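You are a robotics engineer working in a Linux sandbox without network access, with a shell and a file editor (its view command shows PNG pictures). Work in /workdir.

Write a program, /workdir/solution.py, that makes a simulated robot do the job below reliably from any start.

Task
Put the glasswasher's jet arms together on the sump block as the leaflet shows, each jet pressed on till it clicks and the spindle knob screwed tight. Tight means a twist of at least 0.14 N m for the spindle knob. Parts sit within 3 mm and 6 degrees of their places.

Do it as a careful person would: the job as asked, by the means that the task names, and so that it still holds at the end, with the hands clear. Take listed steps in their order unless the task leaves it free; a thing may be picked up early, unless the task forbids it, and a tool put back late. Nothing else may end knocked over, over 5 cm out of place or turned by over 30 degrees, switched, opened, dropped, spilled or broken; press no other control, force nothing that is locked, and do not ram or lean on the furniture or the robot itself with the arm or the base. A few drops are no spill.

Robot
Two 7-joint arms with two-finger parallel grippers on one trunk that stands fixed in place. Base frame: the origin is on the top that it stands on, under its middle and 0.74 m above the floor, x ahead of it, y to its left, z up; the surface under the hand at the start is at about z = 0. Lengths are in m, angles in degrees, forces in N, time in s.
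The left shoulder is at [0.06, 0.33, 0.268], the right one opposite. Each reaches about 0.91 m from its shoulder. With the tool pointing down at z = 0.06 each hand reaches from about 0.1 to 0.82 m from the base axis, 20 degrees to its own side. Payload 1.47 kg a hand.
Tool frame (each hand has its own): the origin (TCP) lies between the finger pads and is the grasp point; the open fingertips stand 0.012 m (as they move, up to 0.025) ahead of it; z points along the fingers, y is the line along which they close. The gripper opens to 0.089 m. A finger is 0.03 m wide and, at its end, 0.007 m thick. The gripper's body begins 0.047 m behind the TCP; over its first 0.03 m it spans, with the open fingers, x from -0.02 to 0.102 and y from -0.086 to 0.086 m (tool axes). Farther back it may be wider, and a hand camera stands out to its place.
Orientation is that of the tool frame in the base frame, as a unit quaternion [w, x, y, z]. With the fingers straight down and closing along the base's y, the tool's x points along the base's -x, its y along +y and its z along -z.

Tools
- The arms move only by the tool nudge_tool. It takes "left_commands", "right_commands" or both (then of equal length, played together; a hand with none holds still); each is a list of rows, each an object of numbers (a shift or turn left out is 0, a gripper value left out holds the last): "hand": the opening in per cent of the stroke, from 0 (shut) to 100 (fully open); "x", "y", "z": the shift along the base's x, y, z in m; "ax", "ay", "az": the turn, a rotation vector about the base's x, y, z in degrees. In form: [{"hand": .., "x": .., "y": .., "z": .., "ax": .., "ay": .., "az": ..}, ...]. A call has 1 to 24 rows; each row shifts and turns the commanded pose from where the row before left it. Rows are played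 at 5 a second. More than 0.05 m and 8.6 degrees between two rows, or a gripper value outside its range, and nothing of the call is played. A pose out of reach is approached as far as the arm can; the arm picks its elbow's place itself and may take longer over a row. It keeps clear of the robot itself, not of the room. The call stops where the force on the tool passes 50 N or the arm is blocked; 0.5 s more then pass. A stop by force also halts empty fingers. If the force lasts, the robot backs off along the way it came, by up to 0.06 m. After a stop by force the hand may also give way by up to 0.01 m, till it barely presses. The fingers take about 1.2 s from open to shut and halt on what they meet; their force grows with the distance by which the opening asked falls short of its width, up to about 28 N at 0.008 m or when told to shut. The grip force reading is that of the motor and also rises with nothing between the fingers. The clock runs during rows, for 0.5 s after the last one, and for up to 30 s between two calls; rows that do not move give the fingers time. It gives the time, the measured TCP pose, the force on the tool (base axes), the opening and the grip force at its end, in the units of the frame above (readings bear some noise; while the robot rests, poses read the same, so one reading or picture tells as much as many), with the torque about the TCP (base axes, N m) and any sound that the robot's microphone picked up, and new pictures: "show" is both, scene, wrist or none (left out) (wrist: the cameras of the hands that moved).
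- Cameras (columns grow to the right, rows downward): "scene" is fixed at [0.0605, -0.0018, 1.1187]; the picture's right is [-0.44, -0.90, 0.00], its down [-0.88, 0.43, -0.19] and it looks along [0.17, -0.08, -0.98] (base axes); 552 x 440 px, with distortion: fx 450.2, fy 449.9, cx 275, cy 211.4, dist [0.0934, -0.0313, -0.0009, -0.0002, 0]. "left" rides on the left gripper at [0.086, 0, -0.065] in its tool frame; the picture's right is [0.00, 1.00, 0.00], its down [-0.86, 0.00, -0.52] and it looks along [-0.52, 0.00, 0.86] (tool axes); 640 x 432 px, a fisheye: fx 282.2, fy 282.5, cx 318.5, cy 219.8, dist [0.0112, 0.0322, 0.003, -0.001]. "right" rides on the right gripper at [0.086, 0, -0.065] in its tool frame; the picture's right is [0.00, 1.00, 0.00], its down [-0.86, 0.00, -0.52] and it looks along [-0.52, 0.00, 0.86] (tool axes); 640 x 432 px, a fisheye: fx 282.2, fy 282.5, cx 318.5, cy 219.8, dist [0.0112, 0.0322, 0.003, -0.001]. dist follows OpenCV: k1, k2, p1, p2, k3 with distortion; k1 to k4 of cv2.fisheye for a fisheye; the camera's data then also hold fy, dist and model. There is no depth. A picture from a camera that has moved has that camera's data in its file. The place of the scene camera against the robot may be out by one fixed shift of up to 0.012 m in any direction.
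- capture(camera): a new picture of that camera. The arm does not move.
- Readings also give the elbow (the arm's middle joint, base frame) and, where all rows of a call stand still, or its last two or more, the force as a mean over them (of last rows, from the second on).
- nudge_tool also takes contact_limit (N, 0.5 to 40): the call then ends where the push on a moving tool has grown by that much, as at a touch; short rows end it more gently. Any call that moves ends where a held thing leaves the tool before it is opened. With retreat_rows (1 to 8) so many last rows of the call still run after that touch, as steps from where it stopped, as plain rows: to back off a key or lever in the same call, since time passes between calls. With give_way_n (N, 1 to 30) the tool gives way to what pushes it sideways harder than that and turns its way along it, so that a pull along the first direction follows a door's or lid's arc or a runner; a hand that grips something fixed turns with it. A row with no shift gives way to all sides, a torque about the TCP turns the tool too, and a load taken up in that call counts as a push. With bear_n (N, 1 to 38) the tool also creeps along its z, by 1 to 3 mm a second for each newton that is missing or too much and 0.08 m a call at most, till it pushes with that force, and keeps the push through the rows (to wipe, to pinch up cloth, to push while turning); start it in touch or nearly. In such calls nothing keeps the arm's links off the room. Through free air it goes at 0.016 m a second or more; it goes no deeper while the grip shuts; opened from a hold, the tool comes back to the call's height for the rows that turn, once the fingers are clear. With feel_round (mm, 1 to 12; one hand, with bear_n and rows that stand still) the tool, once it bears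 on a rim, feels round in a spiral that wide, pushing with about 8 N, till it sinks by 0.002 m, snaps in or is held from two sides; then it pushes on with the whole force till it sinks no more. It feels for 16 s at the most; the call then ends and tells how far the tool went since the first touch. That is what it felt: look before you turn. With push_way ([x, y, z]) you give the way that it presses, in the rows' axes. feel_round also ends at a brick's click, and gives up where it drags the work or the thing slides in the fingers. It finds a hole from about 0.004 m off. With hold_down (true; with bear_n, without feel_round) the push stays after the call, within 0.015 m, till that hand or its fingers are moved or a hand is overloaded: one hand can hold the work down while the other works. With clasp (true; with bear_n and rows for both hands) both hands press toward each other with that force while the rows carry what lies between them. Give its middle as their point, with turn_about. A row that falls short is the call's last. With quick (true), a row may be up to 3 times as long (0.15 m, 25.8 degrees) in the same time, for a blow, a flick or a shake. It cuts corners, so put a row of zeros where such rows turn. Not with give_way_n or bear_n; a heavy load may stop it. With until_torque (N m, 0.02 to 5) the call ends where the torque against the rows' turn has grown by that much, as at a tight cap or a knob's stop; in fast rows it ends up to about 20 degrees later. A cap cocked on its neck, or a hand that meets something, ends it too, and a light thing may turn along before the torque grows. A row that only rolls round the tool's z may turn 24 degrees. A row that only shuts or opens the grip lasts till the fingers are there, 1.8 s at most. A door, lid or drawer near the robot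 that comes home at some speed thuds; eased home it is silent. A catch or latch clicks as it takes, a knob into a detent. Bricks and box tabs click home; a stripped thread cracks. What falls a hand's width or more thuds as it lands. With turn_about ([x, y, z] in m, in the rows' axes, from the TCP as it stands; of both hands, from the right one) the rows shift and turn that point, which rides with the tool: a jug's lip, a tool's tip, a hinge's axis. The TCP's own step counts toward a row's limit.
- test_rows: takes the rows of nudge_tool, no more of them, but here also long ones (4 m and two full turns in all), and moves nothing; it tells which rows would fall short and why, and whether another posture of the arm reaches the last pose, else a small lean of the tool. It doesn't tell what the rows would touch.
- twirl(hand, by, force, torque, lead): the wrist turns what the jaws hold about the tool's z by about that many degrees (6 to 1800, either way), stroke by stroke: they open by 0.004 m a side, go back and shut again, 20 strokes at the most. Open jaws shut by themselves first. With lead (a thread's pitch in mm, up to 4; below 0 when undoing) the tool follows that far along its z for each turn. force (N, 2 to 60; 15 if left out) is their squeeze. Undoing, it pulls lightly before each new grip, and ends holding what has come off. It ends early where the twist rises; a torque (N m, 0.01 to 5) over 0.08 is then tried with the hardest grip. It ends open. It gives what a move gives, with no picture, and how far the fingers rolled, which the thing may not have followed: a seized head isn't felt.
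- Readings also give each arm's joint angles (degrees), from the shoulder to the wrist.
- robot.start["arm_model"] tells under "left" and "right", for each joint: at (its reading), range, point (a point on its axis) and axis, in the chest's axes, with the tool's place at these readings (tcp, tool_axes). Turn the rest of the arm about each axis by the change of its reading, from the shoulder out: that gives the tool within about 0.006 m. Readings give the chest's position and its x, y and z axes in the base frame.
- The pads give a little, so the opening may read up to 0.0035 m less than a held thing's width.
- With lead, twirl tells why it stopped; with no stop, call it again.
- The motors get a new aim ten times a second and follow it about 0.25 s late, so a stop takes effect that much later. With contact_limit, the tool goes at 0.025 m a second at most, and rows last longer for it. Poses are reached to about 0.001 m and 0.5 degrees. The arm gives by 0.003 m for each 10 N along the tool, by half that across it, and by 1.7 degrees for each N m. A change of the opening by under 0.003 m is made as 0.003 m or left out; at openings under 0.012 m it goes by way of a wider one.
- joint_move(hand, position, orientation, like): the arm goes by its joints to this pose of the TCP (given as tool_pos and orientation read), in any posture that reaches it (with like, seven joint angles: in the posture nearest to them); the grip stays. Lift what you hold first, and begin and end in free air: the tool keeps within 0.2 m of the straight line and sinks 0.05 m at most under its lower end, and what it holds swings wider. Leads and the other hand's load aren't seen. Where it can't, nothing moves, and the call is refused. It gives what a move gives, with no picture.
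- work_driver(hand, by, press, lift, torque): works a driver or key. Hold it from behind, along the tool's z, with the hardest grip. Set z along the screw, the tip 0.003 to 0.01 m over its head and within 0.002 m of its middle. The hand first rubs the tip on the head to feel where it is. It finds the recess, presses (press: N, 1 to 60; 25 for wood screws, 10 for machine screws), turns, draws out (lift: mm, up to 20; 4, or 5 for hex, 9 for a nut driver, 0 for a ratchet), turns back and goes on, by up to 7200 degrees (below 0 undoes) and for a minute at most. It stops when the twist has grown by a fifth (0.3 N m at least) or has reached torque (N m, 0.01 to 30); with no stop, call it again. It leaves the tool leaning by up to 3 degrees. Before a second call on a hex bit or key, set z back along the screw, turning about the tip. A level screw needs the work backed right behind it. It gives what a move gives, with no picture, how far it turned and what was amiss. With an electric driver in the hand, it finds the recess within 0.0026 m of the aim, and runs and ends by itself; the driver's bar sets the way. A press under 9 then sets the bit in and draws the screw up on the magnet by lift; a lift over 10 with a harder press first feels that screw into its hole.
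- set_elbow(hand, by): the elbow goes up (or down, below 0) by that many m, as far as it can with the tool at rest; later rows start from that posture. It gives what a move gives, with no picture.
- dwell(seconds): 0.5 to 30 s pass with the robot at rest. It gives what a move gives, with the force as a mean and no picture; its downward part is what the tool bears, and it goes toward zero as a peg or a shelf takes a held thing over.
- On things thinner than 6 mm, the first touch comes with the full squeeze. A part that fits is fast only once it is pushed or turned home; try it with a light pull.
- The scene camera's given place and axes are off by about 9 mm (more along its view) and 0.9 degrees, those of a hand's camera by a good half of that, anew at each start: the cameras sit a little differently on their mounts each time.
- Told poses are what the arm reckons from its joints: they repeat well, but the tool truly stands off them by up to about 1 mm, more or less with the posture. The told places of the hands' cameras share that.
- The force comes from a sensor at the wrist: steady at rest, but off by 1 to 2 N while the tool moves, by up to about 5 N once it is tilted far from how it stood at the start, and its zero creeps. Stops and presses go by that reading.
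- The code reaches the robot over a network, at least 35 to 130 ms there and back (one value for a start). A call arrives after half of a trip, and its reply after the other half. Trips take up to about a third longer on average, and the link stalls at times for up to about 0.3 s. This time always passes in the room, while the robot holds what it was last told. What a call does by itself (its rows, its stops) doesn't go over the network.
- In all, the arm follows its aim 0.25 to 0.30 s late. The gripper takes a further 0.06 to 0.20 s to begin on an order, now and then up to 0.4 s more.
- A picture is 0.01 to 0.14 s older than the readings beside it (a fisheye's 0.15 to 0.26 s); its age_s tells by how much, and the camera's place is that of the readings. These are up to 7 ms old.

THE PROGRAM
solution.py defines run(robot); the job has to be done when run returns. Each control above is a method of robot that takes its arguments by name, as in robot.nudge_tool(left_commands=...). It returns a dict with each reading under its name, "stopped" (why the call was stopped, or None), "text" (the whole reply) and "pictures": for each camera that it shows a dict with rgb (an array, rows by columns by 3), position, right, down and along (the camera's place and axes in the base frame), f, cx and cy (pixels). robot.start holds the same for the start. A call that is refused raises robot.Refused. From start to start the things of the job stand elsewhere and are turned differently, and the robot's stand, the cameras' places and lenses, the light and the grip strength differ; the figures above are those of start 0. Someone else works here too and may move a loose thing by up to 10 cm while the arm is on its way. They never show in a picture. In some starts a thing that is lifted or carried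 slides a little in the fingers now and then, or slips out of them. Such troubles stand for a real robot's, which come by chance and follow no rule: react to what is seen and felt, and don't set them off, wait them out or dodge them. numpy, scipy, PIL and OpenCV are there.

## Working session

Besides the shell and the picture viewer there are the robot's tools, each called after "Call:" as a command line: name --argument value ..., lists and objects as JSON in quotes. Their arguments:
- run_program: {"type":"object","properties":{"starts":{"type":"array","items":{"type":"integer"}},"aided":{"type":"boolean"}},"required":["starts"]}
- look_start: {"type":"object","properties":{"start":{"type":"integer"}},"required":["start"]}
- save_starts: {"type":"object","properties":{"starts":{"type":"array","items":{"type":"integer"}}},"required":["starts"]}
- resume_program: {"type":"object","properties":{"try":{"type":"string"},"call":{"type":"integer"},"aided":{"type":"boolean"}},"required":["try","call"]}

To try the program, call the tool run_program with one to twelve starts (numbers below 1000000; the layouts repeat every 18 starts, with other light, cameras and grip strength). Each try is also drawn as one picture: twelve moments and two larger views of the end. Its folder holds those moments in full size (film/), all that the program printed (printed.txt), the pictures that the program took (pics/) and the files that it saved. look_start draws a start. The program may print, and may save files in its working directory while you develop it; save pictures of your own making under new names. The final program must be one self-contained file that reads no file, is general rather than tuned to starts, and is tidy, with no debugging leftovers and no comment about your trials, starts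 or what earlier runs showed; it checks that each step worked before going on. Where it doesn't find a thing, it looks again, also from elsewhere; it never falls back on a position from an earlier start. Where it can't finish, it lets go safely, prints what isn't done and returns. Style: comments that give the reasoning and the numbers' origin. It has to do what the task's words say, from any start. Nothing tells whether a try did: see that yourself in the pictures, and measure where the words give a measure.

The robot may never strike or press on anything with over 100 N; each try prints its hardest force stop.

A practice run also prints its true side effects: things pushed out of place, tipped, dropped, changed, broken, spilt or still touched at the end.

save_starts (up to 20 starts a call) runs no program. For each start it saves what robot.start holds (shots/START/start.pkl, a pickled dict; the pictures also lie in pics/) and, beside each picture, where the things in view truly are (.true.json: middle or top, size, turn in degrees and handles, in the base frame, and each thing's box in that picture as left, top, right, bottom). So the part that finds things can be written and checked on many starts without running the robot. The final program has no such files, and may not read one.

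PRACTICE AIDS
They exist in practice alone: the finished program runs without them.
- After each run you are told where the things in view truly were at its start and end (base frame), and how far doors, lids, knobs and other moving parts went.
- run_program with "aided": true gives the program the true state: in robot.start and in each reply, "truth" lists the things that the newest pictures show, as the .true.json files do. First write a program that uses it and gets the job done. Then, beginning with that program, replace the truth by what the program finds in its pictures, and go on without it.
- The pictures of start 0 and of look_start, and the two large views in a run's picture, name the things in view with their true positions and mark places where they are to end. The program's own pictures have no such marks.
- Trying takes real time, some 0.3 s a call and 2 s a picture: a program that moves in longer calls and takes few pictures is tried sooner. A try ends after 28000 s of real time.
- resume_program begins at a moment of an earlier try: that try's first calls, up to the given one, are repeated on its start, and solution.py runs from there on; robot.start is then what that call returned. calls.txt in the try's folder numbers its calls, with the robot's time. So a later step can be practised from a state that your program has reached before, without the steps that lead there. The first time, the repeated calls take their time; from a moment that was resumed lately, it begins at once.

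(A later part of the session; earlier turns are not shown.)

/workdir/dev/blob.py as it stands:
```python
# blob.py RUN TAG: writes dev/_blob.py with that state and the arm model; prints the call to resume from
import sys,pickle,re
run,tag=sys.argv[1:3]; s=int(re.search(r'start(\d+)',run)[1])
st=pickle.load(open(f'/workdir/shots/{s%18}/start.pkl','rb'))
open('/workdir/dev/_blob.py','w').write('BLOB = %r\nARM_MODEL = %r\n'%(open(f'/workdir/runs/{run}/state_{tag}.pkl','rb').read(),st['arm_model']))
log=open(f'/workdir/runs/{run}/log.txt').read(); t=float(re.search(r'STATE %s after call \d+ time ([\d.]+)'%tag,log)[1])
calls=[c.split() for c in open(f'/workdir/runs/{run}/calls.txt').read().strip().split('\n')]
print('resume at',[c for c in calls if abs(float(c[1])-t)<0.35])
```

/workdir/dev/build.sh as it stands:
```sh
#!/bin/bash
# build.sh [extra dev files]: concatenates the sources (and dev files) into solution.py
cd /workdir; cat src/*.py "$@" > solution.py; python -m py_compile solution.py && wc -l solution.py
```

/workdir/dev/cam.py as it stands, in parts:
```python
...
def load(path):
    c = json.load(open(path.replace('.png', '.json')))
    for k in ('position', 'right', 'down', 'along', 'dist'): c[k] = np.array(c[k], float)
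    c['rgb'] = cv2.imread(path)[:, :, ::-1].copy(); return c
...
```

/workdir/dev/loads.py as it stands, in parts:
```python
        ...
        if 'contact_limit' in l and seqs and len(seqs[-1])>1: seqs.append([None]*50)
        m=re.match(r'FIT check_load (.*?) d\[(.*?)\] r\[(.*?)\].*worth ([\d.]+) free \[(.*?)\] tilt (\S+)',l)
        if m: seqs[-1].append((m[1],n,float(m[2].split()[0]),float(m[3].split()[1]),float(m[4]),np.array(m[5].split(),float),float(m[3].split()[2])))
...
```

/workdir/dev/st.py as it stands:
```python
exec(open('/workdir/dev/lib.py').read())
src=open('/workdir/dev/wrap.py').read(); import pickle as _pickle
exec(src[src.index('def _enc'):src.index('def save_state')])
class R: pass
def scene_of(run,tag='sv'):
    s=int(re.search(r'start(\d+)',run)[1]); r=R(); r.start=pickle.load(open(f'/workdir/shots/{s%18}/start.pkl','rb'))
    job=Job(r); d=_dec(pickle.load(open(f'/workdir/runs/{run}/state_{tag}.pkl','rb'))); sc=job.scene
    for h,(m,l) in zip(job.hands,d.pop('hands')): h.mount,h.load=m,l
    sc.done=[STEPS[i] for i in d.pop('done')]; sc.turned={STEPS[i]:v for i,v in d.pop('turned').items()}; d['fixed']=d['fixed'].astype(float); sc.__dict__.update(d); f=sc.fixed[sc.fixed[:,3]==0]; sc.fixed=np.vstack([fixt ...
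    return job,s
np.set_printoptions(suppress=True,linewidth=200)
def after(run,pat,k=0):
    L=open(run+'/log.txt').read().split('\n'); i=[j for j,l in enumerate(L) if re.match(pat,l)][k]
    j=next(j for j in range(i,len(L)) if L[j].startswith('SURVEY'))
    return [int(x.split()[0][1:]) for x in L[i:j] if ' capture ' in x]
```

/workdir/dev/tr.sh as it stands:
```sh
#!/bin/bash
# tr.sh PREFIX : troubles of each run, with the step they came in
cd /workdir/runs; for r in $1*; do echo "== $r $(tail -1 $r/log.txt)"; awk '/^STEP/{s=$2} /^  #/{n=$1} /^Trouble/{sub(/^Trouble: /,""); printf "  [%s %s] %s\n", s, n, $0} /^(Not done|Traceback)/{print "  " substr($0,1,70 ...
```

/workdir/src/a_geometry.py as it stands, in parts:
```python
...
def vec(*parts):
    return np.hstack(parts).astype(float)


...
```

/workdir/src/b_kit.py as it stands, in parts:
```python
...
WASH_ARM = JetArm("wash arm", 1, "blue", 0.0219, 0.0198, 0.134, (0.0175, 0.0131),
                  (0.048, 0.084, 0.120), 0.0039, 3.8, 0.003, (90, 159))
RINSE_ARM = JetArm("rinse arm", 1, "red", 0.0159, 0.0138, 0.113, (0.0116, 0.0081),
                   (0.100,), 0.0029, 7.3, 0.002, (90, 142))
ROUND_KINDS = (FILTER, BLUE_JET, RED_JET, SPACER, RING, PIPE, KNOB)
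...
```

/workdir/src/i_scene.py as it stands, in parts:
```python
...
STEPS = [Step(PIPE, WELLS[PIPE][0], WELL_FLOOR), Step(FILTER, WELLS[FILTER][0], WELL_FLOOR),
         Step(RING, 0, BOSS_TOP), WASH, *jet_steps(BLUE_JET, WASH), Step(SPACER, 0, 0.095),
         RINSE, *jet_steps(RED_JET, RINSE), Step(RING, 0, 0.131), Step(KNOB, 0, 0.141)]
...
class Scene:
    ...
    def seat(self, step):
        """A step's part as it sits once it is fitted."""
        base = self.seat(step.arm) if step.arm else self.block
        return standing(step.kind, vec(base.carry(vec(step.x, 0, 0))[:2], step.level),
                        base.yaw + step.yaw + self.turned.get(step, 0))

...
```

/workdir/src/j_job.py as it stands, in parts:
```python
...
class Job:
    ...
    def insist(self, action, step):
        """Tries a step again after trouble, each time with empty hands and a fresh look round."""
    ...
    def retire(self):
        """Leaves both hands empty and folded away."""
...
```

```bash
cd /workdir && cat > dev/t_riv2.py <<'E'
exec(open('/workdir/dev/st.py').read())
K={k.name:k for k in ROUND_KINDS+(WASH_ARM,RINSE_ARM)}
rows=[]
for run in sorted(glob.glob('/workdir/runs/03*')+glob.glob('/workdir/runs/05[07]*')):
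    if not glob.glob(run+'/log.txt'): continue
    for l in open(run+'/log.txt'):
        m=re.match(r'  #(\d+) capture',l)
        if m: n=int(m[1])
        m=re.match(r'FIT (check_load|rival) (.*?) d\[(.*?)\] r\[(.*?)\] at \[(.*?)\] yaw (\S+) worth (\S+)',l)
        if not m: continue
        f=dict(d=np.array(m[3].split(),float),at=np.array(m[5].split(),float),w=float(m[7]))
        if m[1]=='check_load': own=f; continue
        kind=K[m[2]]; fn=glob.glob(f'{run}/snap_{n:03d}_*.pkl')
        if not fn: continue
        tr=pickle.load(open(fn[0],'rb')).get('truth'); tr=tr['things'] if isinstance(tr,dict) else tr
        c=[t for t in tr or [] if t['name']==kind.name and np.linalg.norm(np.array(t['centre'])*1e3-own['at'])<40]
        if not c: continue
        rows.append((kind.name,run[14:],n,own['w'],f['w'],f['d'][2],c[0]['centre'][2]*1e3-own['at'][2],c[0]['tilt']))
pickle.dump(rows,open('/tmp/riv.pkl','wb'))
for name in K:
    R=[r for r in rows if r[0]==name]; a=np.array([r[3:] for r in R],float); med=np.median(a[:,3]); a[:,3]-=med
    slid=np.abs(a[:,3])>1.9
    print(name,len(R),'slid',slid.sum(),'normal dz: median %.1f, extremes'%np.median(a[~slid,2]),np.percentile(a[~slid,2],[0,1,99,100]).round(1))
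    for r,q,s in zip(R,a,slid):
        if s or (abs(q[2])>1.7 and q[1]>q[0]+0.08): print('    ','SLID' if s else 'ok  ',r[1],r[2],q.round(2))
E
python dev/t_riv2.py
```

```text
filter 97 slid 3 normal dz: median 0.4, extremes [-4.1 -3.9  1.8  1.8]
     ok   030_start74 87 [0.42 0.63 1.8  0.8  0.  ]
     SLID 032_start95 131 [ 0.39  0.56 -2.2  -2.3   0.  ]
     SLID 035_start108 349 [ 0.51  0.63 -1.2  -2.8   0.  ]
     ok   036_start117 81 [ 0.18  0.43 -4.1  -1.1   3.  ]
     ok   036_start117 84 [ 0.23  0.49 -3.9  -1.4   3.  ]
     ok   036_start117 156 [0.47 0.57 1.8  0.3  0.  ]
     SLID 037_start128 130 [ 0.39  0.72 -5.8  -7.    0.  ]
blue jet 470 slid 30 normal dz: median -0.5, extremes [-2.6 -2.   0.7  2.2]
     SLID 030_start69 481 [  0.69   0.67   0.1  -23.1    0.  ]
     SLID 030_start70 322 [  0.71   0.74   0.1  -23.     0.  ]
     ok   030_start72 209 [ 0.54  0.69 -2.3  -1.6   4.  ]
     ok   030_start72 212 [ 0.49  0.72 -2.3  -1.4   4.  ]
     SLID 030_start73 479 [  0.7    0.63   2.1  -23.5    0.  ]
     SLID 030_start76 441 [  0.79   0.79   0.   -23.4    0.  ]
     ok   030_start76 489 [ 0.63  0.77 -2.   -0.1   4.  ]
     ok   030_start76 492 [ 0.6   0.78 -2.   -0.4   4.  ]
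     SLID 030_start78 370 [  0.68   0.72   1.3  -23.9    0.  ]
     SLID 030_start78 421 [  0.8    0.78  -0.   -23.4    0.  ]
     SLID 030_start85 326 [  0.75   0.75  -0.6  -23.3    0.  ]
     SLID 030_start85 377 [  0.66   0.68  -0.6  -23.     0.  ]
     SLID 030_start89 308 [  0.67   0.7   -1.1  -23.2    0.  ]
     SLID 030_start89 337 [  0.7    0.68  -0.8  -23.4    0.  ]
     SLID 030_start89 387 [  0.7    0.72  -0.2  -23.4    0.  ]
     SLID 032_start101 318 [  0.77   0.81  -0.4  -23.2    0.  ]
     SLID 032_start101 371 [  0.71   0.71  -0.4  -23.2    0.  ]
     SLID 032_start101 411 [  0.66   0.68  -1.1  -22.8    0.  ]
     SLID 032_start103 302 [  0.76   0.77  -0.1  -23.6    0.  ]
     SLID 032_start103 365 [  0.73   0.71  -0.1  -23.3    0.  ]
     SLID 032_start98 496 [  0.72   0.62   1.2  -23.1    0.  ]
     SLID 036_start116 497 [ 0.53  0.56  0.    2.5  11.  ]
     SLID 036_start116 585 [  0.71   0.74  -0.5  -23.6    0.  ]
     SLID 036_start118 326 [  0.71   0.71  -1.2  -23.3    0.  ]
     SLID 036_start118 488 [  0.74   0.76   0.3  -23.7    0.  ]
     SLID 036_start119 248 [  0.74   0.78  -1.   -23.6    0.  ]
     SLID 036_start119 302 [  0.68   0.74   1.   -23.4    0.  ]
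     SLID 036_start119 342 [  0.74   0.71  -0.2  -23.7    0.  ]
     SLID 036_start121 405 [  0.8    0.81   0.3  -23.7    0.  ]
     SLID 050_start143 331 [  0.61   0.71  -1.9  -23.     0.  ]
     SLID 050_start143 383 [  0.74   0.75  -1.   -23.5    0.  ]
     SLID 050_start143 435 [  0.67   0.65  -1.   -23.6    0.  ]
     SLID 050_start145 412 [  0.7    0.74   0.7  -23.4    0.  ]
     SLID 050_start148 279 [ 0.22  0.68 -3.3  -2.9   4.  ]
     ok   050_start148 439 [ 0.66  0.79 -2.6  -0.5   4.  ]
     ok   050_start148 443 [ 0.49  0.71 -2.6  -1.4   4.  ]
red jet 174 slid 4 normal dz: median -0.7, extremes [-3.  -2.9  0.7  3.2]
     ok   030_start72 539 [ 0.55  0.67 -1.8  -0.3   7.  ]
     SLID 032_start101 637 [0.4  0.64 1.8  3.   7.  ]
     SLID 032_start101 641 [0.26 0.72 1.4  3.1  7.  ]
     ok   032_start99 475 [ 0.44  0.76 -2.8  -1.5   6.  ]
     ok   036_start123 649 [ 0.34  0.52  3.2   1.   16.  ]
     ok   050_start143 539 [ 0.54  0.68 -1.9   0.4   7.  ]
     ok   050_start143 568 [ 0.61  0.72 -1.9  -0.2   7.  ]
     ok   050_start143 572 [ 0.56  0.67 -2.4  -0.4   7.  ]
     SLID 050_start147 556 [ 0.    0.42 -6.2   2.9  50.  ]
     SLID 057_start158 568 [ 0.56  0.68 -2.6  -2.4   7.  ]
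     ok   057_start158 572 [ 0.53  0.68 -2.9  -1.7   7.  ]
     ok   057_start158 587 [ 0.51  0.71 -3.   -1.8   7.  ]
     ok   057_start158 602 [ 0.51  0.71 -2.9  -1.8   7.  ]
spacer 55 slid 1 normal dz: median -0.2, extremes [-1.8 -1.6  1.6  2.2]
     SLID 036_start116 641 [0.48 0.85 1.9  2.2  0.  ]
     ok   050_start143 464 [ 0.41  0.57 -1.8   0.    0.  ]
slip ring 98 slid 1 normal dz: median -0.6, extremes [-1.7 -1.5  0.8  0.9]
     SLID 035_start113 160 [ 0.38  0.37  1.9   4.6  14.  ]
overflow pipe 100 slid 2 normal dz: median -0.3, extremes [-1.4 -1.3  1.4  1.4]
     SLID 035_start108 53 [0.32 0.77 3.3  2.9  0.  ]
     SLID 057_start158 54 [0.32 0.74 2.   3.1  0.  ]
spindle knob 51 slid 2 normal dz: median -0.2, extremes [-3.2 -3.2  1.2  1.2]
     SLID 030_start76 989 [ 0.15  0.21  1.9   6.2  90.  ]
     ok   030_start89 596 [ 0.34  0.5  -3.1   0.2   0.  ]
     SLID 032_start101 798 [0.15 0.61 2.3  2.4  0.  ]
wash arm 66 slid 4 normal dz: median -0.3, extremes [-1.  -1.   0.4  0.5]
     SLID 030_start76 230 [ 0.2   0.43 -3.5  -5.1   0.  ]
     SLID 032_start95 181 [ 0.38  0.63 -3.7  -2.7   0.  ]
     SLID 032_start98 227 [ 0.3   0.66 -3.   -3.3   0.  ]
     SLID 039_start132 73 [  0.39   0.43   0.1   -6.7  180.  ]
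rinse arm 59 slid 3 normal dz: median 0.0, extremes [-5.1 -4.9  2.   2.1]
     ok   032_start103 475 [0.57 0.68 1.9  0.2  0.  ]
     ok   036_start115 553 [ 0.49  0.6  -4.8  -0.6   0.  ]
     SLID 036_start116 668 [ 0.32  0.31  0.2  -3.9   0.  ]
     SLID 038_start131 106 [ 0.27  0.21  0.8  -3.1   0.  ]
     SLID 038_start131 220 [ 0.32  0.32  2.4  -3.1   0.  ]
     ok   038_start134 52 [ 0.48  0.61  1.9  -0.4   0.  ]
```

```bash
cd /workdir && cat > dev/x18.py <<'E'

_find_nipple = Job.find_nipple
_spoilt = set()
OFFS = {4: (4.5, 0), 5: (-4.5, 0), 6: (3.3, 0), 7: (0, 4), 8: (-6, 0), 9: (-3.5, 0), 12: (-4.5, 0), 13: (-4.5, 0)}
def _fn(self, hand, step):
    foot = _find_nipple(self, hand, step); k = STEPS.index(step)
    if k not in _spoilt:
        _spoilt.add(k); foot = foot + self.scene.seat(step).rot @ vec(OFFS[k], 0) / 1000; print('SPOILT', k, OFFS[k])
    return foot
Job.find_nipple = _fn
def run(robot):
    job = Job(robot)
    for step in STEPS[:14]:
        if step not in job.scene.done and not job.insist(job.fit, step): break
    job.retire()
E
python dev/blob.py 057_start158 3; dev/build.sh dev/_blob.py dev/x18.py dev/wrap.py dev/wrap2.py
```

```text
resume at [['203', '284.1', 's', 'nudge_tool']]
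2433 solution.py
```

Call:
resume_program --try "057_start158" --call 203 --aided true

```text
start 158: the program ran to its end; ended at 1202 s after 790 calls; force stops 0; side effects: none; picture: runs/060_start158/film.png
truly, at the start (base frame, m): filter middle [0.364, -0.46, 0.025], turned -147.0 degrees; overflow pipe middle [0.421, -0.168, 0.026], turned 153.0 degrees; slip ring middle [0.296, 0.141, 0.005], turned 54.0 degrees; slip ring middle [0.294, -0.022, 0.005], turned -89.0 degrees; wash arm middle [0.476, 0.311, 0.014], turned 114.0 degrees; spacer middle [0.252, -0.35, 0.011], turned -120.0 degrees; rinse arm middle [0.205, 0.278, 0.011], turned -85.0 degrees; blue jet middle [0.122, -0.146, 0.009], turned -5.0 degrees; blue jet middle [0.409, 0.001, 0.009], turned 179.0 degrees; blue jet middle [0.427, -0.262, 0.009], turned 17.0 degrees; blue jet middle [0.412, 0.148, 0.009], turned 78.0 degrees; blue jet middle [0.212, -0.255, 0.009], turned 72.0 degrees; blue jet middle [0.442, 0.069, 0.009], turned 67.0 degrees; red jet middle [0.287, -0.544, 0.009], turned -62.0 degrees; red jet middle [0.231, -0.063, 0.009], turned 99.0 degrees; spindle knob middle [0.39, -0.323, 0.008], turned 33.0 degrees
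truly, at the end (base frame, m): filter middle [0.325, -0.236, 0.033], turned -67.0 degrees; overflow pipe middle [0.326, -0.1, 0.034], turned 73.0 degrees; slip ring middle [0.296, 0.141, 0.005], turned 54.0 degrees; wash arm middle [0.325, -0.168, 0.089], turned 86.0 degrees; spacer middle [0.325, -0.167, 0.106], turned -101.0 degrees; rinse arm middle [0.325, -0.168, 0.128], turned 0.0 degrees; blue jet middle [0.316, -0.288, 0.104], turned 13.0 degrees; blue jet middle [0.321, -0.216, 0.104], turned -133.0 degrees; blue jet middle [0.329, -0.12, 0.104], turned 76.0 degrees; blue jet middle [0.332, -0.084, 0.104], turned 16.0 degrees; blue jet middle [0.335, -0.048, 0.104], turned -94.0 degrees; blue jet middle [0.319, -0.252, 0.104], turned 110.0 degrees; red jet middle [0.425, -0.168, 0.14], turned -22.0 degrees; red jet middle [0.225, -0.167, 0.14], turned -63.0 degrees; spindle knob middle [0.39, -0.323, 0.008], turned 33.0 degrees
```

```bash
cd /workdir && r=$(ls -d runs/* | tail -1); echo $r; grep '^STEP\|SPOILT\|Trouble\|has_tipped\|TAMP\|snap\|thud\|LEFT AT\|CRASH\|Error' $r/log.txt | sed 's/.*heard/  heard/' | cut -c1-120
```

```text
runs/060_start158
STEP 4 blue jet 0.048
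SPOILT 4 (4.5, 0)
FIT has_tipped blue jet d[0.4 0.1 0. ] r[ 0.   2.4 -0. ] at [ 325.4 -220.1  101. ] yaw -89.8 worth 0.68 
  heard': 'snap'}
STEP 5 blue jet -0.048
SPOILT 5 (-4.5, 0)
FIT has_tipped blue jet d[2.  0.4 0. ] r[ 0.  -8.7 -0. ] at [ 326.  -116.8   99.9] yaw -90.1 worth 0.56 
Trouble: the blue jet has tipped in the fingers.
LEFT AT [ 0.42 -0.54  0.  ] 0
STEP 5 blue jet -0.048
Trouble: the blue jet is not where it was.
STEP 5 blue jet -0.048
  heard': 'snap'}
STEP 6 blue jet 0.084
SPOILT 6 (3.3, 0)
FIT has_tipped blue jet d[-1.2 -0.4  0. ] r[ 0.  14.9 -0. ] at [ 325.2 -254.1   96.3] yaw -91.0 worth 0.62 
Trouble: the blue jet has tipped in the fingers.
LEFT AT [ 0.42 -0.54  0.  ] 0
STEP 6 blue jet 0.084
FIT has_tipped blue jet d[0.1 0.1 0. ] r[-0.  -0.8  0. ] at [ 323.7 -251.7   92. ] yaw -89.9 worth 0.65 
TAMP
  heard': 'snap'}
STEP 7 blue jet -0.084
SPOILT 7 (0, 4)
FIT has_tipped blue jet d[0.6 0.1 0. ] r[ 0.  -1.9  0. ] at [331.7 -82.9  98.5] yaw 88.3 worth 0.62 
  heard': 'snap'}
STEP 8 blue jet 0.12
SPOILT 8 (-6, 0)
FIT has_tipped blue jet d[0.4 0.2 0. ] r[-0.  -1.4 -0. ] at [ 319.5 -282.5   95.7] yaw -91.5 worth 0.81 
  heard': 'snap'}
STEP 9 blue jet -0.12
SPOILT 9 (-3.5, 0)
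FIT has_tipped blue jet d[1.9 0.5 0. ] r[ 0. 26. -0.] at [333.3 -40.7  87.3] yaw 87.2 worth 0.52 
Trouble: the blue jet has tipped in the fingers.
LEFT AT [ 0.15 -0.    0.  ] 0
STEP 9 blue jet -0.12
FIT has_tipped blue jet d[ 0.4 -0.3  0. ] r[ 0.  -2.1 -0. ] at [331.9 -47.1  89.4] yaw 86.7 worth 0.77 
TAMP
  heard': 'snap'}
STEP 10 spacer 0
STEP 11 rinse arm 0
STEP 12 red jet 0.1
SPOILT 12 (-4.5, 0)
FIT has_tipped red jet d[ 0.  -0.2  0. ] r[ 0.   0.1 -0. ] at [ 421.4 -166.7  128.8] yaw -179.9 worth 0.68 
  heard': 'snap'}
STEP 13 red jet -0.1
SPOILT 13 (-4.5, 0)
FIT has_tipped red jet d[-1.2 -0.3  0. ] r[-0.  16.8 -0. ] at [ 220.  -166.2  124.8] yaw -180.2 worth 0.64 
Trouble: the red jet has tipped in the fingers.
LEFT AT [0.18 0.03 0.  ] 0
STEP 13 red jet -0.1
  heard': 'snap'}
```

```bash
cd /workdir && dev/build.sh dev/wrap.py dev/wrap2.py
```

```text
2416 solution.py
```

Call:
run_program --starts '[169,170,171,172,173,174,175,176,177,186]' --aided true

```text
start 169: the program ran to its end; ended at 932 s after 664 calls; force stops 0; side effects: none; picture: runs/061_start169/film.png
truly, at the start (base frame, m): filter middle [0.352, -0.478, 0.025], turned -101.0 degrees; overflow pipe middle [0.18, -0.236, 0.026], turned -118.0 degrees; slip ring middle [0.495, 0.308, 0.005], turned 54.0 degrees; slip ring middle [0.122, -0.137, 0.005], turned -172.0 degrees; wash arm middle [0.409, 0.28, 0.014], turned -82.0 degrees; spacer middle [0.379, -0.353, 0.011], turned 44.0 degrees; rinse arm middle [0.314, 0.28, 0.011], turned -83.0 degrees; blue jet middle [0.11, 0.125, 0.009], turned 131.0 degrees; blue jet middle [0.172, 0.121, 0.009], turned 129.0 degrees; blue jet middle [0.214, -0.023, 0.009], turned 75.0 degrees; blue jet middle [0.089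, -0.046, 0.009], turned -125.0 degrees; blue jet middle [0.265, -0.014, 0.009], turned 66.0 degrees; blue jet middle [0.38, 0.072, 0.009], turned 155.0 degrees; red jet middle [0.188, -0.088, 0.009], turned 41.0 degrees; red jet middle [0.422, -0.209, 0.009], turned -31.0 degrees; spindle knob middle [0.444, -0.281, 0.008], turned 3.0 degrees
truly, at the end (base frame, m): filter middle [0.325, -0.237, 0.033], turned -12.0 degrees; overflow pipe middle [0.325, -0.1, 0.034], turned -88.0 degrees; slip ring middle [0.325, -0.169, 0.136], turned 168.0 degrees; wash arm middle [0.325, -0.169, 0.089], turned -90.0 degrees; spacer middle [0.325, -0.169, 0.106], turned 78.0 degrees; rinse arm middle [0.325, -0.169, 0.128], turned 0.0 degrees; blue jet middle [0.325, -0.289, 0.104], turned 162.0 degrees; blue jet middle [0.325, -0.253, 0.104], turned 139.0 degrees; blue jet middle [0.325, -0.121, 0.104], turned 106.0 degrees; blue jet middle [0.326, -0.049, 0.104], turned 175.0 degrees; blue jet middle [0.325, -0.217, 0.104], turned -23.0 degrees; blue jet middle [0.325, -0.085, 0.104], turned 107.0 degrees; red jet middle [0.225, -0.169, 0.14], turned -20.0 degrees; red jet middle [0.425, -0.168, 0.14], turned -61.0 degrees; spindle knob middle [0.325, -0.168, 0.149], turned 49.0 degrees

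start 170: the program ran to its end; ended at 1075 s after 800 calls; force stops 0; side effects: none; picture: runs/061_start170/film.png
truly, at the start (base frame, m): filter middle [0.39, -0.383, 0.025], turned 60.0 degrees; overflow pipe middle [0.304, -0.361, 0.026], turned -154.0 degrees; slip ring middle [0.259, 0.234, 0.005], turned 123.0 degrees; slip ring middle [0.355, 0.115, 0.005], turned 8.0 degrees; wash arm middle [0.559, 0.322, 0.014], turned 28.0 degrees; spacer middle [0.117, -0.407, 0.011], turned 76.0 degrees; rinse arm middle [0.352, 0.289, 0.011], turned -90.0 degrees; blue jet middle [0.182, -0.321, 0.009], turned -144.0 degrees; blue jet middle [0.183, -0.133, 0.009], turned 40.0 degrees; blue jet middle [0.041, -0.079, 0.009], turned -115.0 degrees; blue jet middle [0.427, -0.118, 0.009], turned -81.0 degrees; blue jet middle [0.284, 0.345, 0.009], turned 106.0 degrees; blue jet middle [0.344, -0.007, 0.009], turned -152.0 degrees; red jet middle [0.289, -0.413, 0.009], turned 94.0 degrees; red jet middle [0.318, -0.317, 0.009], turned 24.0 degrees; spindle knob middle [0.286, -0.488, 0.008], turned 26.0 degrees
truly, at the end (base frame, m): filter middle [0.325, -0.236, 0.033], turned 130.0 degrees; overflow pipe middle [0.326, -0.099, 0.034], turned 163.0 degrees; slip ring middle [0.325, -0.168, 0.136], turned 54.0 degrees; wash arm middle [0.325, -0.168, 0.089], turned -90.0 degrees; spacer middle [0.325, -0.168, 0.106], turned 106.0 degrees; rinse arm middle [0.325, -0.168, 0.128], turned 0.0 degrees; blue jet middle [0.326, -0.084, 0.104], turned 46.0 degrees; blue jet middle [0.325, -0.252, 0.104], turned 67.0 degrees; blue jet middle [0.325, -0.288, 0.104], turned -8.0 degrees; blue jet middle [0.325, -0.216, 0.104], turned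 -42.0 degrees; blue jet middle [0.326, -0.048, 0.104], turned 16.0 degrees; blue jet middle [0.326, -0.12, 0.104], turned -158.0 degrees; red jet middle [0.225, -0.167, 0.14], turned 109.0 degrees; red jet middle [0.425, -0.169, 0.14], turned -46.0 degrees; spindle knob middle [0.325, -0.168, 0.149], turned 89.0 degrees

start 171: the program ran to its end; ended at 964 s after 701 calls; force stops 0; side effects: none; picture: runs/061_start171/film.png
truly, at the start (base frame, m): filter middle [0.115, -0.121, 0.025], turned -20.0 degrees; overflow pipe middle [0.45, -0.294, 0.026], turned -34.0 degrees; slip ring middle [0.236, 0.33, 0.005], turned 90.0 degrees; slip ring middle [0.579, 0.12, 0.005], turned 122.0 degrees; wash arm middle [0.405, 0.267, 0.014], turned -90.0 degrees; spacer middle [0.349, -0.463, 0.011], turned 75.0 degrees; rinse arm middle [0.328, 0.246, 0.011], turned -79.0 degrees; blue jet middle [0.46, -0.129, 0.009], turned 2.0 degrees; blue jet middle [0.471, -0.18, 0.009], turned 110.0 degrees; blue jet middle [0.229, 0.091, 0.009], turned -160.0 degrees; blue jet middle [0.461, 0.326, 0.009], turned 19.0 degrees; blue jet middle [0.296, 0.01, 0.009], turned 63.0 degrees; blue jet middle [0.202, -0.145, 0.009], turned -146.0 degrees; red jet middle [0.187, -0.425, 0.009], turned 179.0 degrees; red jet middle [0.279, -0.333, 0.009], turned 157.0 degrees; spindle knob middle [0.285, -0.409, 0.008], turned -100.0 degrees
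truly, at the end (base frame, m): filter middle [0.326, -0.235, 0.033], turned -151.0 degrees; overflow pipe middle [0.326, -0.1, 0.034], turned -104.0 degrees; slip ring middle [0.325, -0.168, 0.136], turned 10.0 degrees; wash arm middle [0.325, -0.168, 0.089], turned -90.0 degrees; spacer middle [0.325, -0.168, 0.106], turned 131.0 degrees; rinse arm middle [0.324, -0.168, 0.128], turned -1.0 degrees; blue jet middle [0.325, -0.216, 0.104], turned 33.0 degrees; blue jet middle [0.325, -0.12, 0.104], turned 151.0 degrees; blue jet middle [0.325, -0.252, 0.104], turned -143.0 degrees; blue jet middle [0.325, -0.084, 0.104], turned -70.0 degrees; blue jet middle [0.326, -0.288, 0.104], turned 64.0 degrees; blue jet middle [0.325, -0.048, 0.104], turned -167.0 degrees; red jet middle [0.224, -0.166, 0.14], turned -142.0 degrees; red jet middle [0.424, -0.169, 0.14], turned -114.0 degrees; spindle knob middle [0.325, -0.167, 0.149], turned -45.0 degrees

start 172: the program ran to its end; ended at 1320 s after 876 calls; force stops 0; side effects: none; picture: runs/061_start172/film.png
truly, at the start (base frame, m): filter middle [0.246, -0.439, 0.025], turned -92.0 degrees; overflow pipe middle [0.387, -0.375, 0.026], turned -2.0 degrees; slip ring middle [0.132, 0.019, 0.005], turned -93.0 degrees; slip ring middle [0.11, 0.222, 0.005], turned 21.0 degrees; wash arm middle [0.414, 0.336, 0.014], turned -86.0 degrees; spacer middle [0.18, -0.561, 0.011], turned -82.0 degrees; rinse arm middle [0.226, 0.294, 0.011], turned -92.0 degrees; blue jet middle [0.32, 0.031, 0.009], turned 112.0 degrees; blue jet middle [0.346, 0.155, 0.009], turned -26.0 degrees; blue jet middle [0.327, -0.242, 0.009], turned -24.0 degrees; blue jet middle [0.22, 0.021, 0.009], turned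 86.0 degrees; blue jet middle [0.061, -0.167, 0.009], turned 66.0 degrees; blue jet middle [0.352, -0.062, 0.009], turned 5.0 degrees; red jet middle [0.115, -0.125, 0.009], turned -140.0 degrees; red jet middle [0.233, -0.516, 0.009], turned 107.0 degrees; spindle knob middle [0.169, -0.444, 0.008], turned 127.0 degrees
truly, at the end (base frame, m): filter middle [0.226, -0.235, 0.033], turned -101.0 degrees; overflow pipe middle [0.225, -0.1, 0.034], turned -51.0 degrees; slip ring middle [0.225, -0.168, 0.136], turned 41.0 degrees; wash arm middle [0.226, -0.168, 0.089], turned -89.0 degrees; spacer middle [0.225, -0.167, 0.106], turned 17.0 degrees; rinse arm middle [0.225, -0.167, 0.128], turned 180.0 degrees; blue jet middle [0.226, -0.252, 0.104], turned -138.0 degrees; blue jet middle [0.225, -0.084, 0.104], turned -68.0 degrees; blue jet middle [0.224, -0.048, 0.104], turned 37.0 degrees; blue jet middle [0.227, -0.288, 0.104], turned 80.0 degrees; blue jet middle [0.225, -0.12, 0.104], turned 12.0 degrees; blue jet middle [0.226, -0.216, 0.104], turned 46.0 degrees; red jet middle [0.325, -0.168, 0.14], turned 54.0 degrees; red jet middle [0.125, -0.167, 0.14], turned 156.0 degrees; spindle knob middle [0.225, -0.167, 0.149], turned -142.0 degrees

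start 173: the program ran to its end; ended at 1055 s after 780 calls; force stops 0; side effects: none; picture: runs/061_start173/film.png
truly, at the start (base frame, m): filter middle [0.33, -0.358, 0.025], turned -146.0 degrees; overflow pipe middle [0.204, -0.067, 0.026], turned 55.0 degrees; slip ring middle [0.279, 0.08, 0.005], turned 136.0 degrees; slip ring middle [0.46, 0.351, 0.005], turned -114.0 degrees; wash arm middle [0.394, 0.273, 0.014], turned -89.0 degrees; spacer middle [0.154, -0.388, 0.011], turned 96.0 degrees; rinse arm middle [0.335, 0.257, 0.011], turned -90.0 degrees; blue jet middle [0.383, 0.007, 0.009], turned 0.0 degrees; blue jet middle [0.523, 0.147, 0.009], turned -172.0 degrees; blue jet middle [0.237, -0.317, 0.009], turned -1.0 degrees; blue jet middle [0.169, 0.302, 0.009], turned -99.0 degrees; blue jet middle [0.167, -0.223, 0.009], turned 48.0 degrees; blue jet middle [0.182, 0.218, 0.009], turned 64.0 degrees; red jet middle [0.275, -0.569, 0.009], turned -152.0 degrees; red jet middle [0.346, -0.429, 0.009], turned 0.0 degrees; spindle knob middle [0.291, -0.479, 0.008], turned 47.0 degrees
truly, at the end (base frame, m): filter middle [0.325, -0.235, 0.033], turned -77.0 degrees; overflow pipe middle [0.325, -0.099, 0.034], turned -66.0 degrees; slip ring middle [0.324, -0.168, 0.136], turned -123.0 degrees; wash arm middle [0.325, -0.168, 0.089], turned -90.0 degrees; spacer middle [0.325, -0.168, 0.106], turned 165.0 degrees; rinse arm middle [0.325, -0.168, 0.128], turned 0.0 degrees; blue jet middle [0.325, -0.216, 0.104], turned 11.0 degrees; blue jet middle [0.325, -0.252, 0.104], turned 126.0 degrees; blue jet middle [0.325, -0.12, 0.104], turned -67.0 degrees; blue jet middle [0.325, -0.288, 0.104], turned -178.0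 degrees; blue jet middle [0.325, -0.048, 0.104], turned 119.0 degrees; blue jet middle [0.325, -0.084, 0.104], turned 145.0 degrees; red jet middle [0.225, -0.167, 0.14], turned -99.0 degrees; red jet middle [0.425, -0.169, 0.14], turned 20.0 degrees; spindle knob middle [0.325, -0.167, 0.149], turned 110.0 degrees

start 174: the program ran to its end; ended at 986 s after 727 calls; force stops 0; side effects: none; picture: runs/061_start174/film.png
truly, at the start (base frame, m): filter middle [0.378, -0.339, 0.025], turned -173.0 degrees; overflow pipe middle [0.23, -0.439, 0.026], turned -180.0 degrees; slip ring middle [0.163, 0.138, 0.005], turned 97.0 degrees; slip ring middle [0.244, 0.124, 0.005], turned -125.0 degrees; wash arm middle [0.397, 0.236, 0.014], turned -87.0 degrees; spacer middle [0.433, -0.45, 0.011], turned -131.0 degrees; rinse arm middle [0.32, 0.302, 0.011], turned -84.0 degrees; blue jet middle [0.205, -0.112, 0.009], turned -106.0 degrees; blue jet middle [0.149, -0.026, 0.009], turned 178.0 degrees; blue jet middle [0.408, -0.014, 0.009], turned 162.0 degrees; blue jet middle [0.209, 0.027, 0.009], turned 19.0 degrees; blue jet middle [0.459, 0.384, 0.009], turned 113.0 degrees; blue jet middle [0.437, -0.205, 0.009], turned 0.0 degrees; red jet middle [0.157, -0.135, 0.009], turned -60.0 degrees; red jet middle [0.236, -0.172, 0.009], turned -47.0 degrees; spindle knob middle [0.156, -0.277, 0.008], turned 70.0 degrees
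truly, at the end (base frame, m): filter middle [0.325, -0.235, 0.033], turned -113.0 degrees; overflow pipe middle [0.325, -0.099, 0.034], turned -100.0 degrees; slip ring middle [0.325, -0.168, 0.136], turned 26.0 degrees; wash arm middle [0.325, -0.168, 0.089], turned -90.0 degrees; spacer middle [0.325, -0.168, 0.106], turned -75.0 degrees; rinse arm middle [0.325, -0.168, 0.128], turned 0.0 degrees; blue jet middle [0.324, -0.048, 0.104], turned -124.0 degrees; blue jet middle [0.326, -0.288, 0.104], turned -162.0 degrees; blue jet middle [0.325, -0.216, 0.104], turned -147.0 degrees; blue jet middle [0.326, -0.252, 0.104], turned 39.0 degrees; blue jet middle [0.325, -0.084, 0.104], turned 17.0 degrees; blue jet middle [0.325, -0.12, 0.104], turned 120.0 degrees; red jet middle [0.225, -0.167, 0.14], turned 153.0 degrees; red jet middle [0.425, -0.168, 0.14], turned -81.0 degrees; spindle knob middle [0.325, -0.167, 0.149], turned 54.0 degrees

start 175: the program ran to its end; ended at 1236 s after 911 calls; force stops 0; side effects: none; picture: runs/061_start175/film.png
truly, at the start (base frame, m): filter middle [0.376, -0.566, 0.025], turned -16.0 degrees; overflow pipe middle [0.381, -0.645, 0.026], turned -24.0 degrees; slip ring middle [0.179, -0.122, 0.005], turned -157.0 degrees; slip ring middle [0.245, -0.091, 0.005], turned 36.0 degrees; wash arm middle [0.473, 0.183, 0.014], turned 73.0 degrees; spacer middle [0.307, -0.623, 0.011], turned -100.0 degrees; rinse arm middle [0.243, 0.081, 0.011], turned 82.0 degrees; blue jet middle [0.304, -0.038, 0.009], turned 171.0 degrees; blue jet middle [0.346, -0.134, 0.009], turned 53.0 degrees; blue jet middle [0.397, -0.327, 0.009], turned -149.0 degrees; blue jet middle [0.154, -0.296, 0.009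], turned 111.0 degrees; blue jet middle [0.368, 0.137, 0.009], turned 161.0 degrees; blue jet middle [0.326, 0.042, 0.009], turned 134.0 degrees; red jet middle [0.247, -0.166, 0.009], turned 141.0 degrees; red jet middle [0.2, -0.479, 0.009], turned -100.0 degrees; spindle knob middle [0.103, -0.455, 0.008], turned -95.0 degrees
truly, at the end (base frame, m): filter middle [0.275, -0.385, 0.033], turned 84.0 degrees; overflow pipe middle [0.275, -0.249, 0.034], turned -49.0 degrees; slip ring middle [0.275, -0.317, 0.136], turned 135.0 degrees; wash arm middle [0.275, -0.318, 0.089], turned 90.0 degrees; spacer middle [0.275, -0.318, 0.106], turned -54.0 degrees; rinse arm middle [0.275, -0.318, 0.128], turned 0.0 degrees; blue jet middle [0.275, -0.234, 0.104], turned -152.0 degrees; blue jet middle [0.275, -0.402, 0.104], turned -67.0 degrees; blue jet middle [0.275, -0.366, 0.104], turned 121.0 degrees; blue jet middle [0.275, -0.198, 0.104], turned -101.0 degrees; blue jet middle [0.276, -0.438, 0.104], turned 9.0 degrees; blue jet middle [0.275, -0.27, 0.104], turned 174.0 degrees; red jet middle [0.375, -0.318, 0.14], turned 120.0 degrees; red jet middle [0.175, -0.317, 0.14], turned -12.0 degrees; spindle knob middle [0.275, -0.317, 0.149], turned -77.0 degrees; sump block middle [0.275, -0.317, 0.078], turned -90.0 degrees

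start 176: the program ran to its end; ended at 949 s after 672 calls; force stops 0; side effects: none; picture: runs/061_start176/film.png
truly, at the start (base frame, m): filter middle [0.364, -0.46, 0.025], turned -147.0 degrees; overflow pipe middle [0.421, -0.168, 0.026], turned 153.0 degrees; slip ring middle [0.296, 0.141, 0.005], turned 54.0 degrees; slip ring middle [0.294, -0.022, 0.005], turned -89.0 degrees; wash arm middle [0.476, 0.311, 0.014], turned 114.0 degrees; spacer middle [0.252, -0.35, 0.011], turned -120.0 degrees; rinse arm middle [0.205, 0.278, 0.011], turned -85.0 degrees; blue jet middle [0.122, -0.146, 0.009], turned -5.0 degrees; blue jet middle [0.409, 0.001, 0.009], turned 179.0 degrees; blue jet middle [0.427, -0.262, 0.009], turned 17.0 degrees; blue jet middle [0.412, 0.148, 0.009], turned 78.0 degrees; blue jet middle [0.212, -0.255, 0.009], turned 72.0 degrees; blue jet middle [0.442, 0.069, 0.009], turned 67.0 degrees; red jet middle [0.287, -0.544, 0.009], turned -62.0 degrees; red jet middle [0.231, -0.063, 0.009], turned 99.0 degrees; spindle knob middle [0.39, -0.323, 0.008], turned 33.0 degrees
truly, at the end (base frame, m): filter middle [0.326, -0.236, 0.033], turned -67.0 degrees; overflow pipe middle [0.326, -0.1, 0.034], turned 73.0 degrees; slip ring middle [0.325, -0.168, 0.136], turned 1.0 degrees; wash arm middle [0.325, -0.168, 0.089], turned 90.0 degrees; spacer middle [0.325, -0.168, 0.106], turned -98.0 degrees; rinse arm middle [0.324, -0.168, 0.128], turned 0.0 degrees; blue jet middle [0.325, -0.288, 0.104], turned 16.0 degrees; blue jet middle [0.325, -0.216, 0.104], turned -131.0 degrees; blue jet middle [0.325, -0.12, 0.104], turned 85.0 degrees; blue jet middle [0.324, -0.084, 0.104], turned 20.0 degrees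; blue jet middle [0.324, -0.048, 0.104], turned -80.0 degrees; blue jet middle [0.325, -0.252, 0.104], turned 108.0 degrees; red jet middle [0.224, -0.167, 0.14], turned -22.0 degrees; red jet middle [0.424, -0.168, 0.14], turned -64.0 degrees; spindle knob middle [0.325, -0.167, 0.149], turned 123.0 degrees

start 177: the program ran to its end; ended at 1086 s after 748 calls; force stops 0; side effects: none; picture: runs/061_start177/film.png
truly, at the start (base frame, m): filter middle [0.131, -0.135, 0.025], turned -115.0 degrees; overflow pipe middle [0.323, -0.37, 0.026], turned -48.0 degrees; slip ring middle [0.306, 0.042, 0.005], turned 174.0 degrees; slip ring middle [0.292, 0.121, 0.005], turned 78.0 degrees; wash arm middle [0.441, 0.308, 0.014], turned -71.0 degrees; spacer middle [0.171, -0.288, 0.011], turned 92.0 degrees; rinse arm middle [0.148, 0.085, 0.011], turned -76.0 degrees; blue jet middle [0.253, 0.192, 0.009], turned -42.0 degrees; blue jet middle [0.247, 0.015, 0.009], turned -69.0 degrees; blue jet middle [0.309, -0.023, 0.009], turned 144.0 degrees; blue jet middle [0.359, 0.058, 0.009], turned 96.0 degrees; blue jet middle [0.411, 0.092, 0.009], turned -23.0 degrees; blue jet middle [0.158, -0.207, 0.009], turned 20.0 degrees; red jet middle [0.373, -0.203, 0.009], turned -102.0 degrees; red jet middle [0.215, -0.344, 0.009], turned 63.0 degrees; spindle knob middle [0.293, -0.532, 0.008], turned -102.0 degrees
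truly, at the end (base frame, m): filter middle [0.275, -0.235, 0.033], turned -14.0 degrees; overflow pipe middle [0.276, -0.1, 0.034], turned -99.0 degrees; slip ring middle [0.275, -0.167, 0.136], turned 29.0 degrees; wash arm middle [0.275, -0.167, 0.089], turned -90.0 degrees; spacer middle [0.275, -0.168, 0.106], turned 97.0 degrees; rinse arm middle [0.275, -0.167, 0.128], turned -180.0 degrees; blue jet middle [0.275, -0.287, 0.104], turned -22.0 degrees; blue jet middle [0.275, -0.251, 0.104], turned -88.0 degrees; blue jet middle [0.275, -0.083, 0.104], turned 138.0 degrees; blue jet middle [0.275, -0.215, 0.104], turned 136.0 degrees; blue jet middle [0.275, -0.119, 0.104], turned -52.0 degrees; blue jet middle [0.275, -0.047, 0.104], turned -131.0 degrees; red jet middle [0.175, -0.168, 0.14], turned -121.0 degrees; red jet middle [0.375, -0.167, 0.14], turned 48.0 degrees; spindle knob middle [0.275, -0.168, 0.149], turned -23.0 degrees

start 186: the program ran to its end; ended at 948 s after 683 calls; force stops 0; side effects: none; picture: runs/061_start186/film.png
truly, at the start (base frame, m): filter middle [0.53, -0.538, 0.025], turned -137.0 degrees; overflow pipe middle [0.217, -0.581, 0.026], turned -107.0 degrees; slip ring middle [0.277, 0.034, 0.005], turned 43.0 degrees; slip ring middle [0.212, 0.154, 0.005], turned 19.0 degrees; wash arm middle [0.42, 0.312, 0.014], turned 79.0 degrees; spacer middle [0.303, -0.378, 0.011], turned 36.0 degrees; rinse arm middle [0.336, 0.248, 0.011], turned -91.0 degrees; blue jet middle [0.443, -0.188, 0.009], turned -161.0 degrees; blue jet middle [0.45, 0.056, 0.009], turned -10.0 degrees; blue jet middle [0.229, -0.027, 0.009], turned -7.0 degrees; blue jet middle [0.174, -0.07, 0.009], turned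 -142.0 degrees; blue jet middle [0.442, -0.059, 0.009], turned 135.0 degrees; blue jet middle [0.159, 0.065, 0.009], turned 164.0 degrees; red jet middle [0.431, -0.348, 0.009], turned -77.0 degrees; red jet middle [0.125, -0.266, 0.009], turned -145.0 degrees; spindle knob middle [0.522, -0.438, 0.008], turned 125.0 degrees
truly, at the end (base frame, m): filter middle [0.325, -0.286, 0.033], turned -58.0 degrees; overflow pipe middle [0.326, -0.15, 0.034], turned -106.0 degrees; slip ring middle [0.325, -0.218, 0.136], turned -38.0 degrees; wash arm middle [0.325, -0.218, 0.089], turned -90.0 degrees; spacer middle [0.325, -0.217, 0.106], turned 157.0 degrees; rinse arm middle [0.325, -0.218, 0.128], turned 0.0 degrees; blue jet middle [0.325, -0.17, 0.104], turned -91.0 degrees; blue jet middle [0.325, -0.098, 0.104], turned -59.0 degrees; blue jet middle [0.326, -0.302, 0.104], turned 21.0 degrees; blue jet middle [0.326, -0.338, 0.104], turned -122.0 degrees; blue jet middle [0.325, -0.266, 0.104], turned -174.0 degrees; blue jet middle [0.325, -0.134, 0.104], turned 173.0 degrees; red jet middle [0.425, -0.218, 0.14], turned -76.0 degrees; red jet middle [0.225, -0.218, 0.14], turned 78.0 degrees; spindle knob middle [0.325, -0.218, 0.149], turned 159.0 degrees
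```

```bash
cd /workdir; dev/tr.sh 061 | cut -c1-200; grep -h 'FIT has_tipped' runs/061*/log.txt | sed 's/.*r\[//; s/\].*worth//' | awk '{print $2}' | sort -n | awk '{a[NR]=$1} END{print NR, a[1],a[2],a[int(NR/2)],a[NR-1],a[NR]}'
```

```text
== 061_start169 cpu 46
== 061_start170 cpu 54
  [3 #195] the wash arm has slid in the fingers.
== 061_start171 cpu 43
== 061_start172 cpu 60
  [4 #177] the fingers did not close on the blue jet as they should.
  [4 #230] the blue jet cannot be brought to its seat.
== 061_start173 cpu 53
  [6 #259] the fingers did not close on the blue jet as they should.
== 061_start174 cpu 44
== 061_start175 cpu 71
  [0 #53] the overflow pipe has slid in the fingers.
  [11 #586] the rinse arm sits askew in the fingers.
  [15 #785] the spindle knob has slid in the fingers.
== 061_start176 cpu 43
== 061_start177 cpu 58
  [1 #73] the filter is not where it was.
== 061_start186 cpu 47
  [2 #107] the slip ring has slid in the fingers.
43 -5.5 -4.2 -0.2 1.1 1.2
```

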